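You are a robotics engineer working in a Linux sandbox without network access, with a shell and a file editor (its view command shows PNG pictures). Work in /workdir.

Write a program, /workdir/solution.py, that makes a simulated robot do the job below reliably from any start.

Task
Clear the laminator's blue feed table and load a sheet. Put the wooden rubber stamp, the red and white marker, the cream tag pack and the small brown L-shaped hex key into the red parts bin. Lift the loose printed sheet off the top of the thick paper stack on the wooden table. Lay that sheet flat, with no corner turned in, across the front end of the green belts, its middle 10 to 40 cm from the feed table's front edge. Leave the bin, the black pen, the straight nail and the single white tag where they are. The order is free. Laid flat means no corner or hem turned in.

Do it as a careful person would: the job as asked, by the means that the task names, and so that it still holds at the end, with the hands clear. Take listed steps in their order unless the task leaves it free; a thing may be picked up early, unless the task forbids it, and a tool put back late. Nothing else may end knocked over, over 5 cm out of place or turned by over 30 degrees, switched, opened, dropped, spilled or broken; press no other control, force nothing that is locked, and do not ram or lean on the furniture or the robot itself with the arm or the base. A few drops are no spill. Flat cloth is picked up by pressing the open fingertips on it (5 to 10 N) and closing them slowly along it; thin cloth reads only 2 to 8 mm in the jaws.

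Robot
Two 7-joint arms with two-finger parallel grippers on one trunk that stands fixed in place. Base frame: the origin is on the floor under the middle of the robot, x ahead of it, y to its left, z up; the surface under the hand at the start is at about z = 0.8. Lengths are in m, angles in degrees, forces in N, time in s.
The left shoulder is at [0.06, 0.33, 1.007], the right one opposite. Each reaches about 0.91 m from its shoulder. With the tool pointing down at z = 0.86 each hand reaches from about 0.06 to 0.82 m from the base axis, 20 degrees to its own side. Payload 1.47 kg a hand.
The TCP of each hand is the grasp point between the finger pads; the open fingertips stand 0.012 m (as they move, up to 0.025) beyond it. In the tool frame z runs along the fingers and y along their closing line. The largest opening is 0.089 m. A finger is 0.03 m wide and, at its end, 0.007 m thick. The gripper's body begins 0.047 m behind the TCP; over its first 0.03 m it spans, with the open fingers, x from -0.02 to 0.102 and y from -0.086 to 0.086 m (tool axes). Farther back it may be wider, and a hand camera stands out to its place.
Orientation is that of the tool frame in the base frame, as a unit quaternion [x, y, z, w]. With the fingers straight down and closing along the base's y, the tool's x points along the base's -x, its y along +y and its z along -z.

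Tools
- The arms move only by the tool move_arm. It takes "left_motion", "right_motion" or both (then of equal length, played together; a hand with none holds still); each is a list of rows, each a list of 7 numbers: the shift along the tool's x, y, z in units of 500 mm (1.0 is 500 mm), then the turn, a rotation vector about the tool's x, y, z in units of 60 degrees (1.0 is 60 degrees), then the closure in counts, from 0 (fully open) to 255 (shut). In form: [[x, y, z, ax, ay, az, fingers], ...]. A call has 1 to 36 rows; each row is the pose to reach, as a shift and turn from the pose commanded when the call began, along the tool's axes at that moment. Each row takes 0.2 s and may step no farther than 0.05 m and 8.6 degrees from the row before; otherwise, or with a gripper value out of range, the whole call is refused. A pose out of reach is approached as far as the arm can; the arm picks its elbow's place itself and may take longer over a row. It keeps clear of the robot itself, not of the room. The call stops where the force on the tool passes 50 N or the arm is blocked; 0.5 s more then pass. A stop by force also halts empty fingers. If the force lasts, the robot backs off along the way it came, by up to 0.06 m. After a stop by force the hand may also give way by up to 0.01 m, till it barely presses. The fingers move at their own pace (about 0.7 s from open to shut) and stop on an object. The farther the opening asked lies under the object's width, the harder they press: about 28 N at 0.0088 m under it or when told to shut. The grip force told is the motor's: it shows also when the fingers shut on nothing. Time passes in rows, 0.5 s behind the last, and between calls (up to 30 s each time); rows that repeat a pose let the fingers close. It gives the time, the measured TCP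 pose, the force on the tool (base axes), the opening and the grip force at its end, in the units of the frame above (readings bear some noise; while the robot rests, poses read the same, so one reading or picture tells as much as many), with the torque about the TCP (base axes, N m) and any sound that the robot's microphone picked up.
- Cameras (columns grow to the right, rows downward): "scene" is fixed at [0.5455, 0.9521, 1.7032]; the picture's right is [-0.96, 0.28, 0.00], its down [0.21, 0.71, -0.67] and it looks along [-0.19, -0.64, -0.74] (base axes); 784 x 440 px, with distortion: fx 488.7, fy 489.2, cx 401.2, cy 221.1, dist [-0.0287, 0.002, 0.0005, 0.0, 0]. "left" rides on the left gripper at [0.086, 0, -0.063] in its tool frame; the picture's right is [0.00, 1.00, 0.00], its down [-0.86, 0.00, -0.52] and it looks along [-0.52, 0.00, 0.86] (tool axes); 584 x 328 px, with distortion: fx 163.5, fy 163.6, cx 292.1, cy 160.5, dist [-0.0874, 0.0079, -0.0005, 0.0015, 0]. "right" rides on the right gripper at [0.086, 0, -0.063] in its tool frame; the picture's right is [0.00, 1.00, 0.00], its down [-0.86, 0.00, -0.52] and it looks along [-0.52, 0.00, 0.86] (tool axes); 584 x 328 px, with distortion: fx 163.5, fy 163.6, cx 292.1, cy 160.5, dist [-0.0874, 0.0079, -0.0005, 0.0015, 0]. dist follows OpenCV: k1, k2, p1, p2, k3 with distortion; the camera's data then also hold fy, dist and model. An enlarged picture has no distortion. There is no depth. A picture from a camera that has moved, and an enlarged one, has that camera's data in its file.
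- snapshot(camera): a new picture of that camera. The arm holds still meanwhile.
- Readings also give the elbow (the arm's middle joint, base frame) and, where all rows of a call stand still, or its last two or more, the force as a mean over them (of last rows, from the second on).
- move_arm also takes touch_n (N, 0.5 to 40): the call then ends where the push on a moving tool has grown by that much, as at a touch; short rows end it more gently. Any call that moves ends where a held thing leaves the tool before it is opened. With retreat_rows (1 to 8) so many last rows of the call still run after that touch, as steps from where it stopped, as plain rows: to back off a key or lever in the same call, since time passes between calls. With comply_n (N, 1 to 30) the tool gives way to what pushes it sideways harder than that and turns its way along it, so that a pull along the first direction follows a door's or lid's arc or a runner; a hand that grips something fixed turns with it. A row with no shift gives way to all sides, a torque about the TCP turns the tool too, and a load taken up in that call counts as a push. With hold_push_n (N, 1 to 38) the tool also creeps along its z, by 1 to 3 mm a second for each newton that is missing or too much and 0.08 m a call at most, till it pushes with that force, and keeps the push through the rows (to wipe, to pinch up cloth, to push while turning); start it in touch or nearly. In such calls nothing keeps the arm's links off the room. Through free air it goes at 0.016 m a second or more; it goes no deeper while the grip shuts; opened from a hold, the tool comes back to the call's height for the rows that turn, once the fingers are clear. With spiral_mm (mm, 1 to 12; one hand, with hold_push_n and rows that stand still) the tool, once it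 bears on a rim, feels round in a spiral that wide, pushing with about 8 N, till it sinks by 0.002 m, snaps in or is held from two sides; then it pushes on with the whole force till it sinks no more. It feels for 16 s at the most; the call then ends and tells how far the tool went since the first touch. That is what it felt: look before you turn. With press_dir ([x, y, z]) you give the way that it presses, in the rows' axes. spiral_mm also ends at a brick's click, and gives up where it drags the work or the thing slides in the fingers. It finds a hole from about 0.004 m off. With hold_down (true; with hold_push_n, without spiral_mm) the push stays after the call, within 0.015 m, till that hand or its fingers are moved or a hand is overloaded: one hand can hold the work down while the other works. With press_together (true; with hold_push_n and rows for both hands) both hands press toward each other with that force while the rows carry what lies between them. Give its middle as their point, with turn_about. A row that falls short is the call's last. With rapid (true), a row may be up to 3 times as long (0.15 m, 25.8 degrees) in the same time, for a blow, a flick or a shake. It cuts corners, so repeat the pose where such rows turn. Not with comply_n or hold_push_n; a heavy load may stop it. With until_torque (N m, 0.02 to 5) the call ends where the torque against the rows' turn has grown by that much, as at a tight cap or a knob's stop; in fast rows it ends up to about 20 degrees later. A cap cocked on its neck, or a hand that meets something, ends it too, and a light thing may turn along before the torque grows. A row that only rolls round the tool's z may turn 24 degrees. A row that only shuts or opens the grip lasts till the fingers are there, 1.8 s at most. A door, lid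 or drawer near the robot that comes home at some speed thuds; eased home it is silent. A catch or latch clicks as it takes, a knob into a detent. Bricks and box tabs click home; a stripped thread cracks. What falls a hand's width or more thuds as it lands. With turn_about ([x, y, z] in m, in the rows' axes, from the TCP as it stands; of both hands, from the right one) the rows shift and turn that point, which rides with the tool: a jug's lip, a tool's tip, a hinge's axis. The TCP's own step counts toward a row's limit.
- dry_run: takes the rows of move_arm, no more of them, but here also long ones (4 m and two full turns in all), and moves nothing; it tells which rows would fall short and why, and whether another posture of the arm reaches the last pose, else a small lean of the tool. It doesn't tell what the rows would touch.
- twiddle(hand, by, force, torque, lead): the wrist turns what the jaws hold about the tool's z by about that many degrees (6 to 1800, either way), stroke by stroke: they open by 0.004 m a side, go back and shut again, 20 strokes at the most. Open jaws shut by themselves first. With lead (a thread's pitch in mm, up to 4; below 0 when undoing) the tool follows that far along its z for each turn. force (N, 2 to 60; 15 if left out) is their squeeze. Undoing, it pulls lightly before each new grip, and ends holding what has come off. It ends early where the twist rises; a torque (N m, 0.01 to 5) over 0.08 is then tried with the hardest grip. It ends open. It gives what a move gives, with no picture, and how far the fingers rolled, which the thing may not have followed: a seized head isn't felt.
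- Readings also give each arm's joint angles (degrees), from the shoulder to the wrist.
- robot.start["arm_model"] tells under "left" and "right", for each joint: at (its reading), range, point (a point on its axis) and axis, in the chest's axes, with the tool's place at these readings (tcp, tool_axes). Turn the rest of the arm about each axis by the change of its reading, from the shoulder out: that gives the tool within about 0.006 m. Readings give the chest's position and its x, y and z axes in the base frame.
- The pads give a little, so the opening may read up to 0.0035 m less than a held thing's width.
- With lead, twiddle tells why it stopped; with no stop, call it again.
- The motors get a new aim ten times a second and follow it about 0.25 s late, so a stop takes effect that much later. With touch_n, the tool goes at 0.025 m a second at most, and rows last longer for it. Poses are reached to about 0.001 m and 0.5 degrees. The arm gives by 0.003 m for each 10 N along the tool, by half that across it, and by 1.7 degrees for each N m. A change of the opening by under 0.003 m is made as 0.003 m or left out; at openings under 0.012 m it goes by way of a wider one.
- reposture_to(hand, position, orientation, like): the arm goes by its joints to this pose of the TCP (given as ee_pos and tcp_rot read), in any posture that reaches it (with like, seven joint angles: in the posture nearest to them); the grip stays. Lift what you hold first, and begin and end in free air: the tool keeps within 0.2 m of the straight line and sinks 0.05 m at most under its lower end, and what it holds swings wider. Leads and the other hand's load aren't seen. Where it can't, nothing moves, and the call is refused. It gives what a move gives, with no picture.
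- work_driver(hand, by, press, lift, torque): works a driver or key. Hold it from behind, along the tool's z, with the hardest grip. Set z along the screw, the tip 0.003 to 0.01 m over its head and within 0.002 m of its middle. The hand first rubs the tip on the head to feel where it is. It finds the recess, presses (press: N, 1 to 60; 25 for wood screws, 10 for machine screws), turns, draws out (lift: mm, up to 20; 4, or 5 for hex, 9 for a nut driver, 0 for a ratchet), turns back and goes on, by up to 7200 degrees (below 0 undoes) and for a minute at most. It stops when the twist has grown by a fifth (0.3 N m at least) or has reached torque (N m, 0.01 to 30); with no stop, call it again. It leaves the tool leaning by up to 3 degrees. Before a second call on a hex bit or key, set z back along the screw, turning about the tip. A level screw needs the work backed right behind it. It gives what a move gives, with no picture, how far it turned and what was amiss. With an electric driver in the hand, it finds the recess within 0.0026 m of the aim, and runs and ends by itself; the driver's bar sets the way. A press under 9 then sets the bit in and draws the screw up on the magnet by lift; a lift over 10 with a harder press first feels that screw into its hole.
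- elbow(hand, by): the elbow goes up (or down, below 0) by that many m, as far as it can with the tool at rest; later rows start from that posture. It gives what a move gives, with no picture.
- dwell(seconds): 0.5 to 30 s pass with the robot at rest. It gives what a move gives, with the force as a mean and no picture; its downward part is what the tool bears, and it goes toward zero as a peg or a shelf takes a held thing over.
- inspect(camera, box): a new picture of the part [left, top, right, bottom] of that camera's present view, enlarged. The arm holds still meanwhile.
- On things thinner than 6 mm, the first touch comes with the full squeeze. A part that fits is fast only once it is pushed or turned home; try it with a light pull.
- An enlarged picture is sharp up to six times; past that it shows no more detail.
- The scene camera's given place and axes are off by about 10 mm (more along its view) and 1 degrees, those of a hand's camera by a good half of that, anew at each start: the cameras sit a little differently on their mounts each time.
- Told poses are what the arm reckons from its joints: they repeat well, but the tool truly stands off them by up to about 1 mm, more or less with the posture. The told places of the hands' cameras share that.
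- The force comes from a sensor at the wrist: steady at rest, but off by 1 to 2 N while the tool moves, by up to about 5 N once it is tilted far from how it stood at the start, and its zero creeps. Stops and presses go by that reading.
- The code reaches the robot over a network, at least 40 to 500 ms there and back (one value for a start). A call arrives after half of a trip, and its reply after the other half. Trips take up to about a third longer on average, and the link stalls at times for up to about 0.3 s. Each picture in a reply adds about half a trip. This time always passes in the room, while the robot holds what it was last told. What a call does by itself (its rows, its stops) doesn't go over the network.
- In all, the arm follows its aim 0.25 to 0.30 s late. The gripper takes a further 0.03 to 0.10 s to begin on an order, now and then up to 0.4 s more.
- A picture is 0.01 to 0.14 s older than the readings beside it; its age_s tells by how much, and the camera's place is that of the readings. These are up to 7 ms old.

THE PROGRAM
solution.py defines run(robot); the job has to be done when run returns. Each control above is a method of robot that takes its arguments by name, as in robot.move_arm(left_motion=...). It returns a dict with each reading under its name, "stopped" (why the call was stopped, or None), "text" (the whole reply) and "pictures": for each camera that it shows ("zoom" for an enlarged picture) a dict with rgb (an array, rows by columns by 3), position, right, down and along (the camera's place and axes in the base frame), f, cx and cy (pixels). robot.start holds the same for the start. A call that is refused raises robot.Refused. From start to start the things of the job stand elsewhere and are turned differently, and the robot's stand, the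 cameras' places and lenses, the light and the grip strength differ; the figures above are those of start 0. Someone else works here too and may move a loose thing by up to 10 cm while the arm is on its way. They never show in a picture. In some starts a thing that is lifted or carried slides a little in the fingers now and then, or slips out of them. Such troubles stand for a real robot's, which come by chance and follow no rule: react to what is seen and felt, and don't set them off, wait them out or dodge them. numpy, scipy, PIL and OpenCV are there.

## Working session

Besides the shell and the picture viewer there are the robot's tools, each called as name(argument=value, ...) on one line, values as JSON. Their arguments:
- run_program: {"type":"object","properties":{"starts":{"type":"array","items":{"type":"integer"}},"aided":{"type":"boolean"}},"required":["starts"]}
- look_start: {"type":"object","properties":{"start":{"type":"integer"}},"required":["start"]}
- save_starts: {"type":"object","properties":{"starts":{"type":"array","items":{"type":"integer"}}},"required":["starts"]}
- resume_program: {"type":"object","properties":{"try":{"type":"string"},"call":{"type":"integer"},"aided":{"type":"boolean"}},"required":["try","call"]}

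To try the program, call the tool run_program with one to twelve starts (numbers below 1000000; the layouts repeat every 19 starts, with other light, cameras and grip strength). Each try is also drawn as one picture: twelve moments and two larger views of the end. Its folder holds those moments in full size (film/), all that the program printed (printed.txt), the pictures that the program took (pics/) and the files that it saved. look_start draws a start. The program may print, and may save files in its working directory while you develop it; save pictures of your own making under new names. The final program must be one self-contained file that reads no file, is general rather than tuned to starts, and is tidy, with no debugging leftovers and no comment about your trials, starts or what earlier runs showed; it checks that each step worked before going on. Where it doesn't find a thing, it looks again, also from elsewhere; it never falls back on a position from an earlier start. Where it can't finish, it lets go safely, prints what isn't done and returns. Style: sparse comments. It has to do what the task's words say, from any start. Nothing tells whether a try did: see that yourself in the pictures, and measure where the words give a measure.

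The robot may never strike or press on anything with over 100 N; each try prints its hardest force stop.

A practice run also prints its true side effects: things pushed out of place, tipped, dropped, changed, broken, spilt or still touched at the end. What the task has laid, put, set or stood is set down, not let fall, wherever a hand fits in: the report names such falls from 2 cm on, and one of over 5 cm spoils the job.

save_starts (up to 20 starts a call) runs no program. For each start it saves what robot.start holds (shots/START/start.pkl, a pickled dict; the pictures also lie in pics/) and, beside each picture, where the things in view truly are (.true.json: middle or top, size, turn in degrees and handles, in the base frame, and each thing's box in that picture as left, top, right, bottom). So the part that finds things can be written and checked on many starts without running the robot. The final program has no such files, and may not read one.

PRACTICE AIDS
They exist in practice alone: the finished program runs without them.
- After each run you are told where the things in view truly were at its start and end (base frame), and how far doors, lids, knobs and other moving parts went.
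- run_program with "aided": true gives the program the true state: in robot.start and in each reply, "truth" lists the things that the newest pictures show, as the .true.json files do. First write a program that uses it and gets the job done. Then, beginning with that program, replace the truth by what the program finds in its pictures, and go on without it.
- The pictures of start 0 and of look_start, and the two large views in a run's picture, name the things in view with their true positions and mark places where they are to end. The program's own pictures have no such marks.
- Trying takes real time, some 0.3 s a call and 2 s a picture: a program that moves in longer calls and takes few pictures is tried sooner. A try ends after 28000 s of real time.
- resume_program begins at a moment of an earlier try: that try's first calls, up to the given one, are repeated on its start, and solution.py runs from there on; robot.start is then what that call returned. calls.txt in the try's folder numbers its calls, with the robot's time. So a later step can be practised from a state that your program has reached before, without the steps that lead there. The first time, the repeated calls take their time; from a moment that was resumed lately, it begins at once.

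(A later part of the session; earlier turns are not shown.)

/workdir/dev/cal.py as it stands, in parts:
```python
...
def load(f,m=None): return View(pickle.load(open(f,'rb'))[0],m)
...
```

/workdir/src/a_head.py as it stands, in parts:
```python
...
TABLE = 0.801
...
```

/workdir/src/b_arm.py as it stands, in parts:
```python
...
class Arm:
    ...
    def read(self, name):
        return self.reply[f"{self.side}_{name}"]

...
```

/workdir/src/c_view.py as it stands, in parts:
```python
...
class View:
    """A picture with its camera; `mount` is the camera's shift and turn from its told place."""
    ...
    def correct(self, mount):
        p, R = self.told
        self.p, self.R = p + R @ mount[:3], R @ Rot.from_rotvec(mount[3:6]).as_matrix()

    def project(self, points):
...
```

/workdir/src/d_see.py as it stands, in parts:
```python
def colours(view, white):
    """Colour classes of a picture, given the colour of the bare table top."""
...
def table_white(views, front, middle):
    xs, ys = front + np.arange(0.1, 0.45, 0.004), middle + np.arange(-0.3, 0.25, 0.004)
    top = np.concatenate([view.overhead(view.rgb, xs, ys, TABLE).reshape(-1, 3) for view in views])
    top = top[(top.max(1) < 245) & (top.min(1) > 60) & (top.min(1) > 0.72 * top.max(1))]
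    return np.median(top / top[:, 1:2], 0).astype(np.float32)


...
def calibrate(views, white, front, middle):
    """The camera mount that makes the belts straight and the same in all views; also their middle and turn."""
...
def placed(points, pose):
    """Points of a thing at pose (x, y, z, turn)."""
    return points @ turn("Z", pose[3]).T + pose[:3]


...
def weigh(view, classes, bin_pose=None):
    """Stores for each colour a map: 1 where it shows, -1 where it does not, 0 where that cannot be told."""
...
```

```bash
cd /workdir; cat src/d_see.py; cat dev/t1.py; cat dev/e4.py
```

```text
def colours(view, white):
    """Colour classes of a picture, given the colour of the bare table top."""
    rgb = cv2.GaussianBlur(view.rgb.astype(np.float32), (0, 0), 0.8) / white + 2
    R, G, B = np.moveaxis(rgb, -1, 0)
    r, b = R / G, B / G
    level = np.percentile(G, 90)
    green = (r < 0.84) & (b < 0.95) & (G > 14)
    red = (r > 1.75) & (b > 0.62) & (R > 30)
    black = (rgb.max(-1) < 0.3 * level) & ~green & (r < 1.4)
    return {
        "rgb": rgb, "green": green, "red": red,
        "blue": (b > 1.35) & (r < 0.7) & (B > 40),
        "wood": (r > 1.13) & (r < 2.0) & (b < 0.73) & (R > 35) & ~red,
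        "cream": (r > 0.95) & (r < 1.17) & (b > 0.7) & (b < 0.925) & (G > 0.5 * level),
        "white": (r > 0.88) & (r < 1.25) & (b > 0.925) & (b < 1.2) & (G > 0.4 * level),
        "hidden": ndi.binary_dilation(ndi.binary_opening(black, np.ones((9, 9))), iterations=3),
    }


def blobs(mask, least):
    """Pixel lists (column, row) of a mask's patches, the largest first."""
    count, labels, stats, _ = cv2.connectedComponentsWithStats(mask.astype(np.uint8), connectivity=4)
    order = [i for i in np.argsort(-stats[:, 4]) if i and stats[i, 4] >= least]
    return [np.argwhere(labels == i)[:, ::-1] for i in order[:8]]


# ---------------------------------------------------------------- feed table and camera mount

def rough_table(views):
    """Front edge (x) and middle (y) of the feed table from its green belts, or None."""
    xs, ys = np.arange(0.0, 1.0, 0.005), np.arange(-0.7, 0.9, 0.005)
    seen = np.zeros((len(xs), len(ys)), bool)
    for view in views:
        top = view.overhead(view.rgb, xs, ys, TABLE) + 2
        green = (top[..., 0] < 0.82 * top[..., 1]) & (top[..., 2] < 0.9 * top[..., 1]) & (top[..., 1] > 22)
        seen |= ndi.binary_opening(green, np.ones((20, 4)))
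    columns = np.flatnonzero(seen.sum(0) > 40)
    if len(columns) < 20 or not 0.38 < np.ptp(ys[columns]) < 0.6:
        return None
    first = np.median(seen[:, columns].argmax(0))
    return xs[int(first)] - 0.04, (ys[columns[0]] + ys[columns[-1]]) / 2


def table_white(views, front, middle):
    xs, ys = front + np.arange(0.1, 0.45, 0.004), middle + np.arange(-0.3, 0.25, 0.004)
    top = np.concatenate([view.overhead(view.rgb, xs, ys, TABLE).reshape(-1, 3) for view in views])
    top = top[(top.max(1) < 245) & (top.min(1) > 60) & (top.min(1) > 0.72 * top.max(1))]
    return np.median(top / top[:, 1:2], 0).astype(np.float32)


def belt_points(view, white, front, middle):
    """Rays (camera axes) to points on the belts' centre lines."""
    xs, ys = front + np.arange(0.12, 0.7, 0.008), middle + np.arange(-0.33, 0.33, 0.001)
    top = ndi.gaussian_filter1d(view.overhead(view.rgb / white, xs, ys, TABLE), 1.2, axis=1)
    points = []
    for x, row in zip(xs, top):
        green = (row[:, 0] < 0.84 * row[:, 1]) & (row[:, 2] < 0.95 * row[:, 1]) & (row[:, 1] > 14)
        for span, in ndi.find_objects(ndi.label(green)[0]):
            if not 28 < span.stop - span.start < 60 or span.start < 16 or span.stop > len(ys) - 17:
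                continue
            dark, edges = np.median(row[span, 0]), []
            for end, way in ((span.start, -1), (span.stop - 1, 1)):
                index = end + way * np.arange(-6, 15)
                bare, light = row[index[-4:]].mean(0), row[index, 0]
                half = (bare[0] + dark) / 2
                k = np.argmax(light > half)
                if k and bare.min() > 0.86 * bare.max() and bare[0] > 2 * dark:
                    edges.append(index[k - 1] + way * (half - light[k - 1]) / (light[k] - light[k - 1]))
            if len(edges) == 2:
                points.append([x, ys[0] + 0.001 * np.mean(edges), TABLE])
    points = np.reshape(points, (-1, 3))
    return (points - view.p) @ view.R, points[:, 1]


def calibrate(views, white, front, middle):
    """The camera mount that makes the belts straight and the same in all views; also their middle and turn."""
    rays, ys = zip(*[belt_points(view, white, front, middle) for view in views])
    order = np.sort(np.concatenate(ys))
    counts = np.searchsorted(order, order + 0.012) - np.searchsorted(order, order - 0.012)
    lines = []
    for y in order[np.argsort(-counts)][:np.count_nonzero(counts > 30)]:
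        if all(abs(y - other) > 0.05 for other in lines):
            lines.append(y)
    if len(lines) < 3:
        raise Trouble("the belts are not clear enough to check the camera against")
    nearest = [np.abs(y[:, None] - lines).argmin(1) for y in ys]

    def misfit(a):
        errors = [a[:3] / 0.006, a[3:6] / 0.01, a[6:7] / 0.05]
        for view, d, k in zip(views, rays, nearest):
            view.correct(a[:6])
            d = d @ view.R.T
            points = view.p + d * (TABLE - view.p[2]) / d[:, 2:]
            noise = 0.0005 + 0.5 * np.linalg.norm(points - view.p, axis=1) / view.focal[0]
            errors.append((points[:, 1] - a[7:][k] - a[6] * (points[:, 0] - front)) / noise)
        return np.concatenate(errors)

    a = least_squares(misfit, np.r_[np.zeros(7), lines], loss="soft_l1", f_scale=0.5, x_scale=0.001).x
    misfit(a)
    return a[:6], (a[7:].min() + a[7:].max()) / 2, np.degrees(a[6])


def front_edge(views, white, front, middle):
    xs, ys = front + np.arange(-0.08, 0.08, 0.001), middle + np.arange(-0.15, 0.15, 0.005)
    edges = []
    for view in views:
        blue = view.overhead(colours(view, white)["blue"], xs, ys, TABLE) > 0.5
        edges += list(xs[blue.argmax(0)][blue.sum(0) > 12])
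    return np.median(edges) if edges else front


# ---------------------------------------------------------------- things

def block(x, y, z):
    return np.array([(a, b, c) for a in x for b in y for c in z], float)


def rod(start, end, radius):
    angle = np.linspace(0, 2 * np.pi, 12, endpoint=False)[:, None]
    axis = np.subtract(end, start) / np.linalg.norm(np.subtract(end, start))
    ring = radius * (np.cos(angle) * np.array([0, 1, 0]) + np.sin(angle) * np.cross(axis, [0, 1, 0]))
    return np.vstack([ring + start, ring + end])


def ball(centre, radius):
    k = np.arange(80) + 0.5
    z, angle = 1 - k / 40, 2.39996 * k
    return centre + radius * np.c_[np.sqrt(1 - z * z) * np.cos(angle), np.sqrt(1 - z * z) * np.sin(angle), z]


def bin_shell():
    def slab(x, y, top):
        points = block(x, y, (0.0, top))
        points[:, :2] *= np.where(points[:, 2:] > 0, 1 - (1 - top / 0.126) * np.array([0.06, 0.04]), [0.94, 0.96])
        return points
    w, d = 0.075, 0.1175
    sides = [slab((s * w, s * (w - t)), y, 0.126) for s in (-1, 1) for t, y in ((0.003, (-d, d)), (0.011, (-d, -0.114)))]
    return sides + [slab((-w, w), (0.114, d), 0.126), slab((-w, w), (-d, d), 0.06)]


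def placed(points, pose):
    """Points of a thing at pose (x, y, z, turn)."""
    return points @ turn("Z", pose[3]).T + pose[:3]


class Shape:
    """A thing's look and bulk in one way of lying; its x runs along it, its z starts at its foot.

    parts: convex pieces by colour; anchors: where patches of a colour have their middle;
    sides: pieces that may show the first colour; bulk: boxes (low corner, high corner).
    """

    def __init__(self, name, parts, anchors, bulk, sides=()):
        self.name, self.parts, self.anchors, self.sides = name, parts, anchors, sides
        self.bulk = np.array(bulk, float)


STAMP_PARTS = [block((-0.031, 0.031), (-0.0155, 0.0155), (0.002, 0.02)), rod((0, 0, 0.02), (0, 0, 0.05), 0.007),
               ball(np.array([0, 0, 0.062]), 0.0157)]
BIN = Shape("bin", {"red": bin_shell()}, {"red": (0, 0, 0.08)}, [[(-0.075, -0.118, 0), (0.075, 0.118, 0.126)]])
STAMP = Shape("stamp", {"wood": STAMP_PARTS}, {"wood": (0, 0, 0.033)},
              [[(-0.031, -0.016, 0), (0.031, 0.016, 0.021)], [(-0.015, -0.015, 0), (0.015, 0.015, 0.078)]])
PACK = Shape("pack", {"cream": [block((-0.046, 0.046), (-0.0195, 0.0195), (0.036,))]}, {"cream": (0, 0, 0.036)},
             [[(-0.046, -0.02, 0), (0.046, 0.02, 0.036)]], [block((-0.046, 0.046), (-0.0195, 0.0195), (0, 0.036))])
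MARKER = Shape("marker", {"red": [rod((0.02, 0, 0.009), (0.067, 0, 0.009), 0.009),
                                  rod((-0.068, 0, 0.009), (-0.06, 0, 0.009), 0.0085)],
                          "white": [rod((-0.059, 0, 0.009), (0.017, 0, 0.009), 0.008)]},
               {"red": (0.044, 0, 0.009)}, [[(-0.068, -0.01, 0), (0.068, 0.01, 0.018)]])
KEY = Shape("key", {}, {}, [[(-0.028, -0.02, 0), (0.03, 0.02, 0.004)]])
SHEET_SIZE = np.array([0.457, 0.305])
PRINT = Shape("sheet", {"print": [block((-0.2185, 0.2185), (-0.1425, 0.1425), (0.0,))]}, {}, [])


def outline(view, pieces, pose):
    """Mask of convex pieces at a pose, as (window of the picture, mask within it)."""
    dense = view.dist.any()
    polygons = []
    for piece in pieces:
        if dense and len(piece) <= 8:
            piece = np.linspace(piece[:, None], piece[None], 7).reshape(-1, 3)
        polygons.append(view.project(placed(piece, pose)))
    every = np.vstack(polygons)
    low = np.floor(every.min(0)).clip(0, [view.w - 1, view.h - 1]).astype(int)
    high = np.ceil(every.max(0)).clip(0, [view.w - 1, view.h - 1]).astype(int) + 1
    mask = np.zeros((high - low)[::-1], np.uint8)
    for polygon in polygons:
        cv2.fillConvexPoly(mask, cv2.convexHull(np.round((polygon - low) * 16).astype(np.int32)), 1, cv2.LINE_8, 4)
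    return np.s_[low[1]:high[1], low[0]:high[0]], mask.astype(bool)


def cover(view, pieces, pose, margin):
    window, part = outline(view, pieces, pose)
    mask = np.zeros((view.h, view.w), np.uint8)
    mask[window] = part
    return cv2.dilate(mask, np.ones((2 * margin + 1,) * 2, np.uint8)).astype(bool)


def weigh(view, classes, bin_pose=None):
    """Stores for each colour a map: 1 where it shows, -1 where it does not, 0 where that cannot be told."""
    view.classes, view.votes = classes, {}
    for name in ("red", "wood", "cream", "white"):
        view.votes[name] = np.where(classes[name], 1, np.where(classes["hidden"], 0, -1)).astype(np.int8)
    view.votes["white"][classes["white"]] = 1
    if bin_pose is None:
        view.votes["red"][classes["wood"] | classes["cream"]] = 0
    else:
        view.votes["red"][cover(view, BIN.parts["red"], bin_pose, 3)] = 0
    return view


def agreement(views, shape, pose):
    """Sum of the votes under a shape's outline, and for each colour the mean vote and the pixels that voted."""
    total, sums, counts = 0.0, {}, {}
    for view in views:
        for colour, pieces in shape.parts.items():
            window, mask = outline(view, pieces, pose)
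            votes = view.votes[colour][window][mask]
            sums[colour] = sums.get(colour, 0) + int(votes.sum())
            counts[colour] = counts.get(colour, 0) + np.count_nonzero(votes)
        if len(shape.sides):
            window, mask = outline(view, shape.sides, pose)
            total += 0.5 * np.count_nonzero(view.votes[next(iter(shape.parts))][window][mask] > 0)
    total += sum(s * (0.3 if colour == "white" else 1.0) for colour, s in sums.items())
    return total, {colour: sums[colour] / counts[colour] for colour in sums if counts[colour] > 40}


def refine(views, shape, pose, reach=0.008, free_height=False):
    """Climbs to the pose of best agreement."""
    pose = np.array(pose, float)
    size = max(np.abs(np.vstack(pieces)[:, :2]).max() for pieces in shape.parts.values())
    best = agreement(views, shape, pose)[0]
    while reach > 0.0003:
        along, across = turn("Z", pose[3])[:, :2].T
        spin = np.degrees(1 / size)
        moves = [(*along, 0), (*across, 0), (0, 0, 0, spin), (*across * 0.6, spin), (*across * 0.6, -spin)]
        if free_height:
            sight = (views[0].p - pose[:3]) / np.linalg.norm(views[0].p - pose[:3])
            moves += [(*UP, 0), (*sight, 0)]
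        before = best
        for move in np.array(moves) * reach:
            for trial in (pose + move, pose - move):
                score = agreement(views, shape, trial)[0]
                if score > best:
                    best, pose = score, trial
                    break
        if best == before:
            reach /= 2
    return pose, best


def find_shape(views, shape, allowed, height=TABLE):
    """Best pose of a shape whose middle passes the test `allowed`, or None."""
    found = []
    for view in views:
        for colour, anchor in shape.anchors.items():
            for pixels in blobs(view.votes[colour] > 0, 60)[:4]:
                spot = view.on_plane(pixels[::1 + len(pixels) // 300], height + anchor[2]).mean(0)
                poses = [np.r_[spot - turn("Z", a) @ anchor, a] for a in np.arange(-180.0, 180, 15)]
                poses = [pose for pose in poses if allowed(pose)]
                if poses and not any(np.linalg.norm(spot - other) < 0.012 for other, *_ in found):
                    start = max(poses, key=lambda pose: agreement(views, shape, pose)[0])
                    if min(agreement(views, shape, start)[1].values(), default=-1) > -0.4:
                        found.append((spot, *refine(views, shape, start)))
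    good = [(score, pose) for _, pose, score in found
            if allowed(pose) and min(agreement(views, shape, pose)[1].values(), default=0) > 0.45]
    return max(good, key=lambda item: item[0])[1] if good else None


def key_trace(view, xs, ys, height, covered):
    """Overhead map (0 to 1) of thin lines that are browner or darker than both their sides."""
    top = np.log(view.overhead(view.classes["rgb"], xs, ys, height + 0.002) + 4)
    disc = cv2.getStructuringElement(cv2.MORPH_ELLIPSE, (9, 9))
    tint = cv2.GaussianBlur(top[..., 0] - top[..., 1], (0, 0), 0.7)
    brown = cv2.morphologyEx(tint, cv2.MORPH_TOPHAT, disc) / 0.35
    dark = cv2.morphologyEx(top[..., 0], cv2.MORPH_BLACKHAT, disc) / 0.4 * (tint > -0.05)
    free = view.overhead(~covered & ~view.classes["hidden"], xs, ys, height + 0.002) > 0.99
    return ((np.maximum(brown, dark) - 0.15) / 0.85).clip(0, 1) * ndi.binary_erosion(free, iterations=3)


def find_key(views, area, covered, allowed, height=TABLE):
    """Pose of the hex key (middle of its long leg, x toward the free end) and the side of its short leg."""
    xs, ys = np.arange(area[0], area[2], 0.001), np.arange(area[1], area[3], 0.001)
    trace = np.max([key_trace(view, xs, ys, height, covered(view)) for view in views], 0)
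    long = np.c_[np.linspace(-22, 24, 13), np.zeros(13)]
    short = np.c_[np.full(4, -27.0), np.linspace(6, 17, 4)]
    beside = np.vstack([long[2::2] + [0, 6], long[::2] - [0, 6], short[1:] + [6, 0], short - [6, 0],
                        [[35, 0], [40, 0], [-35, 0], [-27, -8], [-27, 27]]])
    pattern = np.vstack([long, short, beside])

    def score(values):
        legs = values[..., :13].mean(-1), values[..., 13:17].mean(-1)
        return 0.5 * np.minimum(*legs) + 0.35 * legs[0] + 0.15 * legs[1] - values[..., 17:].mean(-1)

    def offsets(angle, side):
        return (pattern * [1, side]) @ turn("Z", angle)[:2, :2].T

    spots = np.argwhere(trace > 0.4)
    spots = spots[allowed(spots * 0.001 + [xs[0], ys[0]])]
    if not len(spots):
        return None
    padded, best = np.pad(trace, 45), []
    for side in (1, -1):
        for angle in np.arange(-180.0, 180, 4):
            index = spots[:, None] + np.round(offsets(angle, side)).astype(int) + 45
            scores = score(padded[index[..., 0], index[..., 1]])
            best.append((scores.max(), *spots[scores.argmax()], angle, side))
    quality, *start, side = max(best)
    if quality < 0.3:
        return None
    smooth = cv2.GaussianBlur(trace, (0, 0), 1.0)
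    a = minimize(lambda a: -score(ndi.map_coordinates(smooth, (offsets(a[2], side) + a[:2]).T, order=1)), start,
                 method="Nelder-Mead", options={"initial_simplex": start + np.vstack([np.zeros(3), 2 * np.eye(3)])}).x
    return np.array([xs[0] + 0.001 * a[0], ys[0] + 0.001 * a[1], height, a[2]]), side, quality


def sheet_patch(view):
    """The largest cream field with red dots in it; its votes are stored with the view."""
    classes = view.classes
    green, best = classes["rgb"][..., 1], None
    field = ndi.binary_opening(classes["cream"], np.ones((3, 3)))
    dotted = field & ndi.binary_dilation(classes["red"] & ~ndi.binary_opening(classes["red"], np.ones((25, 25))),
                                         iterations=7)
    if dotted.any():
        field &= green > 0.8 * np.percentile(green[dotted], 75)
    for pixels in blobs(ndi.binary_closing(field, np.ones((2, 2))), 1500):
        patch = np.zeros(field.shape, np.uint8)
        patch[pixels[:, 1], pixels[:, 0]] = 1
        patch = ndi.binary_fill_holes(cv2.morphologyEx(patch, cv2.MORPH_CLOSE, np.ones((7, 7), np.uint8)))
        if best is None and ndi.label(classes["red"] & patch)[1] >= 6:
            best = patch
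    if best is not None:
        view.votes["print"] = np.where(best, 1, np.where(classes["hidden"], 0, -1)).astype(np.int8)
    return best


def find_sheet(view, height=None):
    """Pose of the sheet (x along its length, to the robot's left); its printed field's width gives its height."""
    patch = sheet_patch(view)
    if patch is None:
        return None
    rim = np.argwhere(patch & ~ndi.binary_erosion(patch))[:, ::-1]
    z = TABLE if height is None else height
    for _ in range(2):
        centre, size, angle = cv2.minAreaRect(view.on_plane(rim, z)[:, :2].astype(np.float32))
        if height is None:
            z = view.p[2] - (view.p[2] - z) * np.ptp(PRINT.parts["print"][0][:, 1]) / min(size)
    angle = 90 + wrap(angle + (90 if size[1] > size[0] else 0) - 90, 180)
    pose, _ = refine([view], PRINT, [*centre, z, angle], free_height=height is None)
    return pose if agreement([view], PRINT, pose)[1].get("print", 0) > 0.6 else None


exec(''.join(open(f'/workdir/src/{n}.py').read() for n in('a_head','c_view','d_see')))
import pickle,glob,time,json
np.set_printoptions(precision=1,suppress=True,linewidth=220)
for i in range(19):
    s=pickle.load(open(f'/workdir/shots/{i}/start.pkl','rb')); T={t['name']:t for t in json.load(open(f'/workdir/shots/{i}/pics/000_left.true.json'))['things']}
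    o=[rough_table([View(s['pictures'][c]) for c in cs]) for cs in(['left','right'],['scene'])]
    print([None if r is None else (np.array(r)-T['feed belts']['top'][:2]+[0.25,0])*1000 for r in o],end=' ')
print()
for f in sorted(glob.glob('/workdir/runs/006_*/D.pkl')):
    t0=time.time()
    D=pickle.load(open(f,'rb')); T=D.pop('truth'); x0,y0,_=T['feed belts']['top']; xf=x0-0.25
    V={k:View(d[0]) for k,d in D.items()}
    white=table_white([V['A'],V['B']],xf,y0)
    m,mid,yaw=calibrate([V[k] for k in('A','B','C','D','Az0','Az1','Bz0','Cz0','S1')],white,xf,y0)
    for v in V.values(): v.correct(m); weigh(v,colours(v,white))
    print(f[-16:-6],'mount',m*1000,'mid %.1f yaw %.2f front %.1f'%((mid-y0)*1000,yaw,(front_edge([V['A'],V['B']],white,xf,y0)-xf)*1000),'t %.1f'%(time.time()-t0))
    def err(p,n,per=360): return None if p is None else np.r_[(p[:2]-T[n]['centre'][:2])*1000,wrap(p[3]-T[n]['yaw'],per)]
    bp=find_shape([V['Cz0'],V['A']],BIN,lambda p:True)
    tiles=[weigh(V[k],V[k].classes,bp) for k in('Az0','Az1','Bz0')]
    ok=lambda p: (p[...,0]>xf+0.07)&(p[...,1]<y0+0.245)&(p[...,1]>y0-0.35)
    P={}
    out=['bin',err(bp,'parts bin')]
    for sh,n,per in((STAMP,'rubber stamp',180),(PACK,'outsize tag pack',180),(MARKER,'marker pen',360)):
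        P[sh]=find_shape(tiles,sh,ok); out+=[sh.name,err(P[sh],n,per),None if P[sh] is None else np.array(list(agreement(tiles,sh,P[sh])[1].values()))*100]
    P[BIN]=bp
    cov=lambda v: np.any([cover(v,[block(*b.T) for b in sh.bulk],p,3) for sh,p in P.items() if p is not None],0)
    k=find_key(tiles,(xf+0.05,y0-0.35,xf+0.5,y0+0.26),cov,ok)
    print('   ',*out,'t %.1f'%(time.time()-t0))
    s=find_sheet(V['S1']); s2=find_sheet(V['S2'])
    print('    key',k and (err(k[0],'hex key'),k[1:]),'sheet',*[q if q is None else np.r_[(q[:3]-T['printed sheet']['centre'])*1000,q[3]-101.5] for q in(s,s2)],'t %.1f'%(time.time()-t0))
import pickle
def cube(c,s): return np.array([np.add(c,np.multiply(s,(a,b,d))/2) for a in(-1,1) for b in(-1,1) for d in(-1,1)])
def run(robot):
    import sys; sys.stdout=open('log.txt','w',1)
    L,Rr=Arm(robot,'left'),Arm(robot,'right')
    T={t['name']:t for t in robot.start['truth']}
    x0,y0,_=T['feed belts']['top']; xf=x0-0.25
    D={'truth':T}
    def snap(n,*zs):
        pic=robot.snapshot(camera='left')['pictures']['left']; D[n]=(pic,L.p,L.R,L.width); v=View(pic)
        for i,z in enumerate(zs):
            D[f'{n}z{i}']=(robot.inspect(camera='left',box=v.box(z))['pictures']['zoom'],L.p,L.R,L.width)
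    print(Rr.move([0.3,-0.5,1.25]))
    tile=lambda y: cube([xf+0.27,y0+y,0.81],[0.44,0.24,0.02])
    print(L.reposture([xf+0.27,y0-0.06,1.12],facing(-90,20),[30,-10,0,100,0,90,-50]),L.read('joint angles'))
    snap('A',tile(-0.2),tile(-0.03))
    print(L.move([xf+0.42,y0,1.06],facing(-10,35)),L.read('joint angles'))
    snap('C',cube([xf+0.54,y0,0.865],[0.17,0.26,0.13]))
    print(L.move([xf+0.27,y0+0.1,1.12],facing(90,20)),L.read('joint angles'))
    snap('B',tile(0.16))
    print(L.move([xf+0.25,y0+0.3,1.3],facing(0,20)),L.read('joint angles'))
    snap('S1')
    print(L.move([xf+0.25,y0+0.22,1.25],facing(-80,0)),L.read('joint angles'))
    snap('S2')
    print(L.move([xf+0.25,y0,1.0],facing(-150,0)),L.read('joint angles'))
    snap('D')
    pickle.dump(D,open('D.pkl','wb'))
```

```bash
cd /workdir; cat dev/place0.py; cat dev/stub.py; cat dev/kin.py; cat summ.py; cat dev/mont.py
```

```text
import numpy as np
from scipy.spatial.transform import Rotation as Rot
from scipy.optimize import differential_evolution
np.set_printoptions(precision=3,suppress=True,linewidth=200)
def line(a,b,s=0.007): return np.linspace(a,b,int(np.linalg.norm(np.subtract(a,b))/s)+2)
def tip(w): return -0.030+np.sqrt(0.055**2-(w/2-0.009)**2)
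def hand(w):
    t=tip(w); b=np.arcsin((w/2-0.009)/0.055)+np.radians(27.8); ey,ez=0.035+0.056*np.sin(b),-0.091+0.056*np.cos(b)
    P=[]
    for sx in(-1,1):
        for sy in(-1,1):
            pts=np.array([(0.016,w/2,t),(0.016,w/2+0.007,t),(0.016,w/2+0.013,t-0.009),(0.016,w/2+0.014,t-0.04),(0.012,ey-0.004,ez+0.005),(0.009,ey,ez),(0.009,0.045,-0.09)])*[sx,sy,1]
            P+=[line(a,c) for a,c in zip(pts,pts[1:])]
            pts=np.array([(0.022,0.048,-0.048),(0.03,0.049,-0.1),(0.036,0.04,-0.15),(0.03,0.03,-0.2)])*[sx,sy,1]
            P+=[line(a,c) for a,c in zip(pts,pts[1:])]
        P+=[line((-0.058,sx*0.02,-0.08),(-0.058,sx*0.02,-0.12)),line((-0.058,sx*0.02,-0.08),(-0.03,sx*0.02,-0.08))]
        pts=np.array([(0.035,0.006,-0.108),(0.075,0.014,-0.072),(0.097,0.014,-0.058),(0.11,0.014,-0.08)])*[1,sx,1]
        P+=[line(a,c) for a,c in zip(pts,pts[1:])]
    return np.vstack(P)
def bin_gap(P):
    x,y,z=abs(P[...,0]),P[...,1],P[...,2]
    side=np.maximum(0.0675+0.036*(z-0.805)-x,z-0.927)
    back=np.maximum(np.where(z>0.89,0.099,0.109)-y,z-0.927)
    front=np.maximum(y+0.108,z-0.862)
    post=np.maximum(np.maximum(0.062-x,y+0.11),z-0.927)
    return np.minimum(np.minimum(side,back),np.minimum(front,post))
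def reach(p,R):
    z=R[...,2]; d=p-0.247*z-[0.06,0.33,1.007]; al=(d*z).sum(-1)
    return 0.649-np.hypot(al,np.linalg.norm(d-al[...,None]*z,axis=-1)-0.076)
def solve(binxy,size,w,tipz,drop,yawr,off,pit=35):
    H=hand(w); O=np.array([(a*size[0]/2,b*size[1]/2,0.005) for a in(-1,1) for b in(-1,1)])
    def ev(a):
        x,y,yaw,pitch,roll,o=a
        Ro=Rot.from_euler('ZX',np.c_[yaw,roll],degrees=True).as_matrix()
        Rg=np.diag([1,-1,-1])@Rot.from_euler('y',pitch[:,None],degrees=True).as_matrix()
        R=Ro@Rg
        c=np.c_[x,y,np.full_like(x,0.805+drop+tipz)]
        tp=c+Ro[...,0]*o[:,None]+np.c_[0*x,0*x,0.016*abs(np.sin(np.radians(pitch)))]
        p=tp-tip(w)*R[...,2]
        g=bin_gap(p[:,None]+H@R.transpose(0,2,1)).min(1)
        go=bin_gap(c[:,None]+O@Ro.transpose(0,2,1)).min(1)
        r=reach(p+[*binxy,0],R)
        return g,go,r
    def f(a):
        g,go,r=ev(a); return -np.minimum(np.minimum(g,go),r-0.008)+1e-5*abs(a[3])+2e-5*abs(a[4])
    r=differential_evolution(f,[(-0.06,0.06),(-0.1,0.1),yawr,(-pit,pit),(-12,12),(-off,off)],vectorized=True,updating='deferred',popsize=25,maxiter=120,seed=0,polish=False,tol=1e-4)
    return r.x,np.ravel(ev(r.x[:,None]))*1000
if __name__=='__main__':
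  print(len(hand(0.03)))
  for b in [(0.73,0.11),(0.78,0.06)]:
    for n,size,w,tipz,off in [('marker',(0.135,0.02),0.024,0.002,0.03),('pack',(0.092,0.039),0.045,0.018,0.02),('key',(0.07,0.03),0.012,0.001,0.01)]:
        for drop in (0,0.012):
            for yr in [(-135,-45),(-45,45),(45,135)]:
                print(b,n,drop,yr,*solve(b,size,w,tipz,drop,yr,off))
import pickle,json,runpy,sys,numpy as np,os
from scipy.spatial.transform import Rotation as Rot
class Stub:
    class Refused(Exception): pass
    def __init__(s,i=0):
        s.start=pickle.load(open(f'/workdir/shots/{i}/start.pkl','rb'))
        s.start['truth']=json.load(open(f'/workdir/shots/{i}/pics/000_left.true.json'))['things']
        s.st=dict(s.start)
    def move_arm(s,**k):
        for h in('left','right'):
            if h+'_motion' in k:
                rows=np.array(json.loads(json.dumps(k[h+'_motion']))); assert rows.shape[1]==7 and len(rows)<=36
                a=np.vstack([np.zeros(7),rows]); assert np.linalg.norm(np.diff(a[:,:3],axis=0),axis=1).max()<=0.1001
                r=Rot.from_rotvec(a[:,3:6]*60,degrees=True); assert np.degrees((r[:-1].inv()*r[1:]).magnitude()).max()<8.6
                R=Rot.from_quat(s.st[h+'_tcp_rot'])
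                s.st[h+'_ee_pos']=list(s.st[h+'_ee_pos']+R.apply(rows[-1,:3]*0.5)); s.st[h+'_tcp_rot']=list((R*r[-1]).as_quat())
        return dict(s.st)
    def reposture_to(s,hand,position,orientation,like=None):
        s.st[hand+'_ee_pos']=position; s.st[hand+'_tcp_rot']=orientation; return dict(s.st)
    def snapshot(s,camera): return dict(s.st)
    def inspect(s,camera,box): json.dumps(box); return {**s.st,'pictures':{'zoom':s.start['pictures'][camera]}}
if __name__=='__main__':
    os.makedirs('/tmp/stub',exist_ok=True); os.chdir('/tmp/stub')
    runpy.run_path('/workdir/solution.py')['run'](Stub())
import numpy as np, pickle
from scipy.spatial.transform import Rotation as Rot
from scipy.optimize import least_squares
S=pickle.load(open('/workdir/shots/0/start.pkl','rb'))
CH=np.array(S['chest position'])
def fk(hand,q,full=False):
    m=S['arm_model'][hand]; R=np.eye(3); t=np.zeros(3); pts=[]
    for a,p,q0,qq in zip(m['axis'],m['point'],m['at'],q):
        a=np.array(a);a=a/np.linalg.norm(a);p=np.array(p)
        pts.append(R@p+t+CH)
        Ri=Rot.from_rotvec(a*np.radians(qq-q0)).as_matrix()
        t=R@(p-Ri@p)+t; R=R@Ri
    P=R@np.array(m['tcp'])+t+CH; A=R@np.array(m['tool_axes']).T
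    return (P,A,pts) if full else (P,A)
def ik(hand,p,R,q0,w=1e-4):
    m=S['arm_model'][hand]; lo,hi=np.array(m['range']).T
    def f(q):
        P,A=fk(hand,q)
        return np.r_[P-p,0.3*Rot.from_matrix(A@R.T).as_rotvec(),w*np.radians(q-q0)]
    r=least_squares(f,np.clip(q0,lo+2.1,hi-2.1),bounds=(lo+2,hi-2),x_scale=50)
    return r.x,np.linalg.norm(r.fun[:6])
def frame(z,x):
    z=np.array(z,float);z/=np.linalg.norm(z);x=np.array(x,float);x-=z*(x@z);x/=np.linalg.norm(x)
    return np.c_[x,np.cross(z,x),z]
import json,pickle,sys,numpy as np
for i in map(int,sys.argv[1:]):
    s=pickle.load(open(f'shots/{i}/start.pkl','rb'))
    th={}
    for c in ['scene','left','right']:
        for t in json.load(open(f'shots/{i}/pics/000_{c}.true.json'))['things']: th[t['name']]=t
    print(i,'L',s['left_ee_pos'],s['left_tcp_rot'],'R',s['right_ee_pos'],s['right_tcp_rot'],'chest',s['chest position'],'cam',s['pictures']['scene']['position'],s['pictures']['scene']['along'], s['pictures']['left']['f'], s['pictures']['left']['rgb'].shape)
    for n,t in sorted(th.items()):
        print('   ',n,{k:v for k,v in t.items() if k not in('name','box','handles','own_corners','lies_open','top_z')})
import sys
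from PIL import Image
out=sys.argv[1]; cols=int(sys.argv[2]); w=int(sys.argv[3]); fs=sys.argv[4:]
ims=[Image.open(f).convert('RGB') for f in fs]
ims=[i.resize((w,int(i.height*w/i.width)),Image.LANCZOS) for i in ims]
h=max(i.height for i in ims)
M=Image.new('RGB',(w*cols,h*((len(ims)+cols-1)//cols)))
for k,i in enumerate(ims): M.paste(i,((k%cols)*w,(k//cols)*h))
M.save(out)
```

```bash
cd /workdir; python3 dev/mont.py m.png 2 784 start0/pics/000_scene.png start0/pics/000_left.png; ls runs/006_start0 runs/006_start0/pics; python3 summ.py 0; for i in $(seq 0 18); do python3 - <<EOF
import json
th={}
for c in ['scene','left','right']:
    for t in json.load(open(f'shots/$i/pics/000_{c}.true.json'))['things']: th[t['name']]=t
x0,y0,_=th['feed belts']['top']
print($i,round(x0,3),round(y0,3),[(n[:8],[round(th[n]['centre'][0],3),round(th[n]['centre'][1]-y0,3)],round(th[n]['yaw'])) for n in ('rubber stamp','outsize tag pack','marker pen','hex key') if n in th])
EOF
done
```

```text
runs/006_start0:
D.pkl
calls.txt
film
film.png
log.txt
pics
printed.txt
solution.py

runs/006_start0/pics:
000_left.json
000_left.png
000_right.json
000_right.png
000_scene.json
000_scene.png
004_left.json
004_left.png
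005_zoom.json
005_zoom.png
006_zoom.json
006_zoom.png
008_left.json
008_left.png
009_zoom.json
009_zoom.png
012_left.json
012_left.png
013_zoom.json
013_zoom.png
015_left.json
015_left.png
018_left.json
018_left.png
020_left.json
020_left.png
0 L [0.3063, 0.2441, 1.283] [0.0, 1.0, 0.0, 0.001] R [0.3857, -0.0698, 1.1943] [0.002, 1.0, 0.001, 0.0] chest [-0.0001, 0.0001, 1.0071] cam [0.5455 0.9521 1.7032] [-0.1856 -0.6419 -0.744 ] 163.5 (328, 584, 3)
    feed belts {'top': [0.44, 0.115, 0.802], 'size': [0.48, 0.32], 'yaw': -90.0}
    hex key {'centre': [0.545, 0.225, 0.803], 'size': [0.049, 0.049, 0.003], 'yaw': 74.0, 'tilt': 0, 'foot_top_z': [0.801, 0.805]}
    marker pen {'centre': [0.44, -0.02, 0.809], 'size': [0.135, 0.02, 0.018], 'yaw': 0.0, 'tilt': 0, 'foot_top_z': [0.8, 0.818]}
    outsize tag pack {'centre': [0.335, -0.037, 0.819], 'size': [0.092, 0.039, 0.036], 'yaw': -83.0, 'tilt': 0, 'foot_top_z': [0.801, 0.837]}
    parts bin {'centre': [0.73, 0.11, 0.864], 'size': [0.15, 0.235, 0.125], 'yaw': 0.0, 'tilt': 0, 'foot_top_z': [0.802, 0.927]}
    printed sheet {'centre': [0.395, 0.711, 1.048], 'corners': [[0.59, 0.518, 1.048], [0.499, 0.966, 1.048], [0.2, 0.905, 1.048], [0.291, 0.457, 1.048]]}
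    rubber stamp {'centre': [0.51, -0.108, 0.84], 'size': [0.062, 0.032, 0.078], 'yaw': -102.0, 'tilt': 0, 'foot_top_z': [0.801, 0.879]}
0 0.44 0.115 [('rubber s', [0.51, -0.223], -102), ('outsize ', [0.335, -0.152], -83), ('marker p', [0.44, -0.135], 0), ('hex key', [0.545, 0.11], 74)]
1 0.44 0.215 [('rubber s', [0.5, 0.111], -81), ('outsize ', [0.322, -0.006], -11), ('marker p', [0.468, -0.165], 161), ('hex key', [0.587, 0.105], -29)]
2 0.44 0.115 [('rubber s', [0.509, 0.056], -124), ('outsize ', [0.326, -0.004], 101), ('marker p', [0.403, -0.158], -14), ('hex key', [0.501, -0.096], 103)]
3 0.44 0.115 [('rubber s', [0.53, -0.045], -90), ('outsize ', [0.32, 0.055], -90), ('marker p', [0.44, -0.135], 0), ('hex key', [0.432, -0.008], -90)]
4 0.44 0.165 [('rubber s', [0.563, 0.104], -76), ('outsize ', [0.524, 0.048], -26), ('marker p', [0.396, -0.167], -171), ('hex key', [0.417, -0.094], -66)]
5 0.44 0.165 [('rubber s', [0.502, 0.106], -150), ('outsize ', [0.367, 0.207], 165), ('marker p', [0.381, -0.146], -6), ('hex key', [0.423, 0.109], -165)]
6 0.44 0.165 [('rubber s', [0.53, -0.045], -90), ('outsize ', [0.32, 0.055], -90), ('marker p', [0.44, -0.135], 0), ('hex key', [0.432, -0.008], -90)]
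7 0.44 0.115 [('rubber s', [0.545, 0.046], 123), ('outsize ', [0.433, 0.206], 9), ('marker p', [0.447, 0.065], 3), ('hex key', [0.362, -0.092], 131)]
8 0.44 0.115 [('rubber s', [0.53, -0.045], -90), ('outsize ', [0.32, 0.055], -90), ('marker p', [0.44, -0.135], 0), ('hex key', [0.432, -0.008], -90)]
9 0.44 0.165 [('rubber s', [0.53, -0.045], -90), ('outsize ', [0.32, 0.055], -90), ('marker p', [0.44, -0.135], 0), ('hex key', [0.432, -0.008], -90)]
10 0.44 0.165 [('rubber s', [0.53, -0.045], -90), ('outsize ', [0.32, 0.055], -90), ('marker p', [0.44, -0.135], 0), ('hex key', [0.432, -0.007], -90)]
11 0.44 0.115 [('rubber s', [0.53, -0.045], -90), ('outsize ', [0.32, 0.055], -90), ('marker p', [0.44, -0.135], 0), ('hex key', [0.432, -0.007], -90)]
12 0.44 0.115 [('rubber s', [0.608, -0.002], 77), ('outsize ', [0.428, 0.072], -124), ('marker p', [0.531, -0.144], 7), ('hex key', [0.385, -0.174], -31)]
13 0.49 0.065 [('rubber s', [0.522, 0.153], 151), ('outsize ', [0.493, 0.06], -165), ('marker p', [0.555, -0.154], -27), ('hex key', [0.363, 0.002], -172)]
14 0.44 0.165 [('rubber s', [0.492, -0.009], 6), ('outsize ', [0.394, 0.055], 22), ('marker p', [0.548, -0.135], 1), ('hex key', [0.444, 0.208], -96)]
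15 0.44 0.115 [('rubber s', [0.53, -0.045], -90), ('outsize ', [0.32, 0.055], -90), ('marker p', [0.44, -0.135], 0), ('hex key', [0.432, -0.008], -90)]
16 0.44 0.165 [('rubber s', [0.53, -0.045], -90), ('outsize ', [0.32, 0.055], -90), ('marker p', [0.44, -0.135], 0), ('hex key', [0.432, -0.007], -90)]
17 0.44 0.115 [('rubber s', [0.425, 0.067], -6), ('outsize ', [0.47, 0.162], 170), ('marker p', [0.354, -0.174], 4), ('hex key', [0.432, -0.099], 179)]
18 0.44 0.115 [('rubber s', [0.53, -0.045], -90), ('outsize ', [0.32, 0.055], -90), ('marker p', [0.44, -0.135], 0), ('hex key', [0.432, -0.007], -90)]
```

View /workdir/m.png

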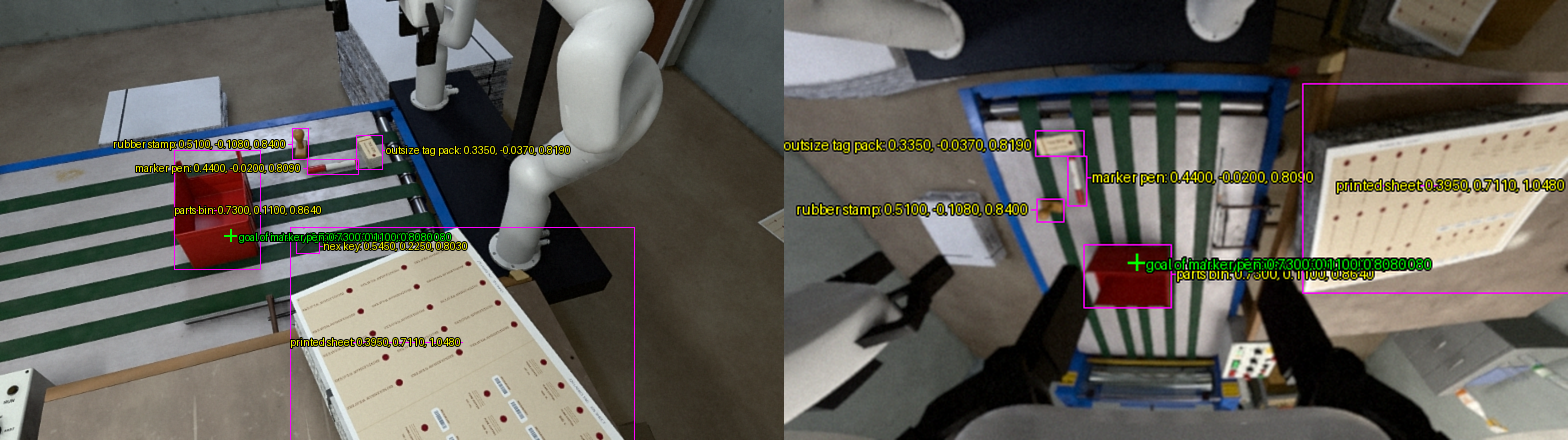

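```bash
cd /workdir; python3 dev/mont.py m.png 3 584 runs/006_start5/pics/0{04,05,06,08,09,12,13,15,18}*.png
```

```text
(no output)
```

View /workdir/m.png

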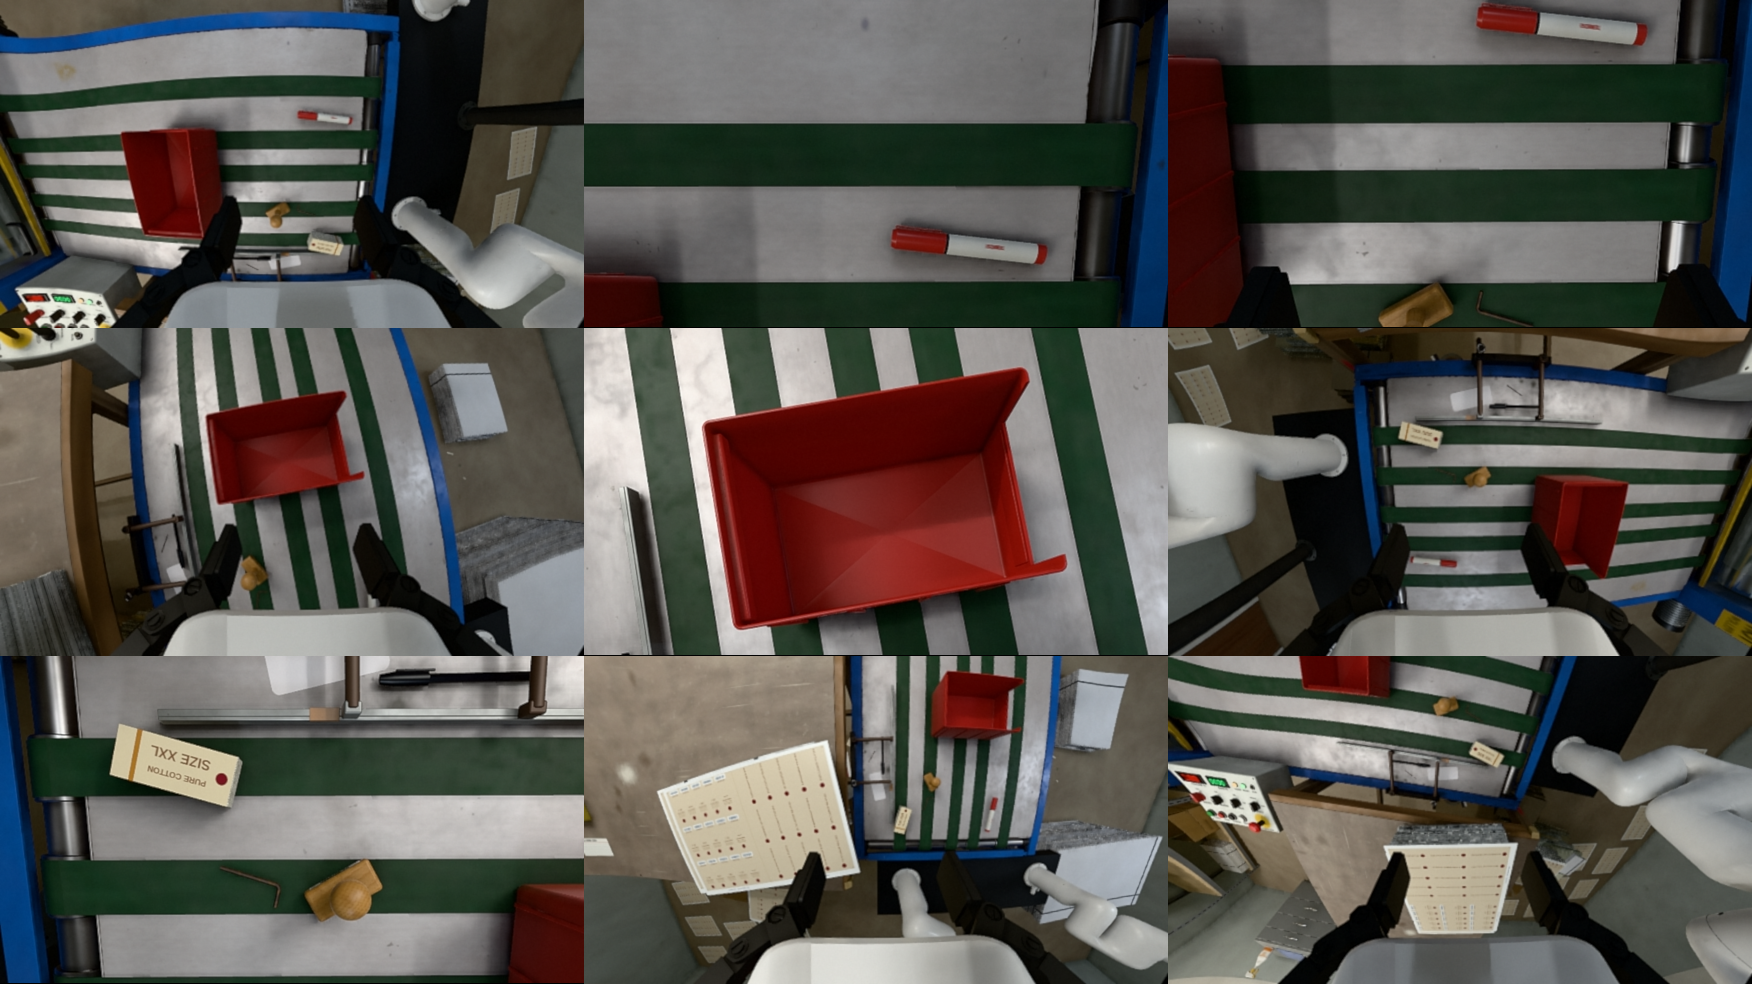

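```bash
cd /workdir; cat > dev/ld.py <<'EOF'
exec(''.join(open(f'/workdir/src/{n}.py').read() for n in('a_head','c_view','d_see')))
import pickle,glob,time,json
from PIL import Image
np.set_printoptions(precision=1,suppress=True,linewidth=220)
def load(i):
    D=pickle.load(open(f'/workdir/runs/006_start{i}/D.pkl','rb')); T=D.pop('truth'); x0,y0,_=T['feed belts']['top']; xf=x0-0.25
    V={k:View(d[0]) for k,d in D.items()}
    white=table_white([V['A'],V['B']],xf,y0)
    m,mid,yaw=calibrate([V[k] for k in('A','B','C','D','Az0','Az1','Bz0','Cz0','S1')],white,xf,y0)
    for v in V.values(): v.correct(m); weigh(v,colours(v,white))
    return V,T,xf,y0,white,m
def tpose(T,n): return np.r_[T[n]['centre'][:2],TABLE,T[n]['yaw']]
def draw(v,shape,pose,img=None,k=3,col=(255,255,0)):
    if img is None: img=cv2.resize(v.rgb,None,fx=k,fy=k,interpolation=cv2.INTER_CUBIC)
    for ps in shape.parts.values():
        for p in ps:
            uv=(v.project(placed(p,pose))+0.5)*k-0.5
            cv2.polylines(img,[cv2.convexHull(np.round(uv).astype(np.int32))],True,col,1)
    return img
def classimg(v):
    c=v.classes; o=np.zeros((v.h,v.w,3),np.uint8)+60
    for n,col in dict(green=(0,120,0),white=(220,220,220),cream=(255,240,150),wood=(170,110,40),red=(255,0,0),blue=(0,0,255),hidden=(0,0,0)).items(): o[c[n]]=col
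    return o
def save(ims,cols,f='/workdir/m.png'):
    h=max(i.shape[0] for i in ims); w=max(i.shape[1] for i in ims)
    M=np.zeros((h*((len(ims)+cols-1)//cols),w*cols,3),np.uint8)
    for k,i in enumerate(ims): M[k//cols*h:k//cols*h+i.shape[0],k%cols*w:k%cols*w+i.shape[1]]=i
    Image.fromarray(M).save(f)
EOF
cat > dev/g.py <<'EOF'
exec(open('/workdir/dev/ld.py').read())
ims=[]
for i in (0,1,5,14):
    V,T,xf,y0,white,m=load(i); v=V['Az0']; p=tpose(T,'marker pen')
    u,w=v.project(p[:3]).astype(int); u=min(max(u,110),v.w-110); w=min(max(w,50),v.h-50)
    ims.append(draw(v,MARKER,p)[3*(w-50):3*(w+50),3*(u-110):3*(u+110)])
    ims.append(cv2.resize(classimg(v),None,fx=3,fy=3,interpolation=0)[3*(w-50):3*(w+50),3*(u-110):3*(u+110)])
    print(white,m*1000)
save(ims,2)
ims=[]
for i in (0,5):
    V,T,xf,y0,white,m=load(i); v=V['Cz0']; p=tpose(T,'parts bin')
    ims+=[draw(v,BIN,p,k=1.5),cv2.resize(classimg(v),None,fx=1.5,fy=1.5,interpolation=0)]
save(ims,2,'/workdir/m2.png')
EOF
python3 dev/g.py
```

```text
[1. 1. 1.] [ 2.6 -0.8 -0.6 -1.9  1.6  0.3]
[1.  1.  1.1] [11.6  1.1  2.6  1.8 -2.1  8.5]
[1. 1. 1.] [ -4.   -4.7 -14.6 -21.5   8.1   8.2]
[1.1 1.  1. ] [ 4.9 -2.6  8.6  1.   1.4  6.9]
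```

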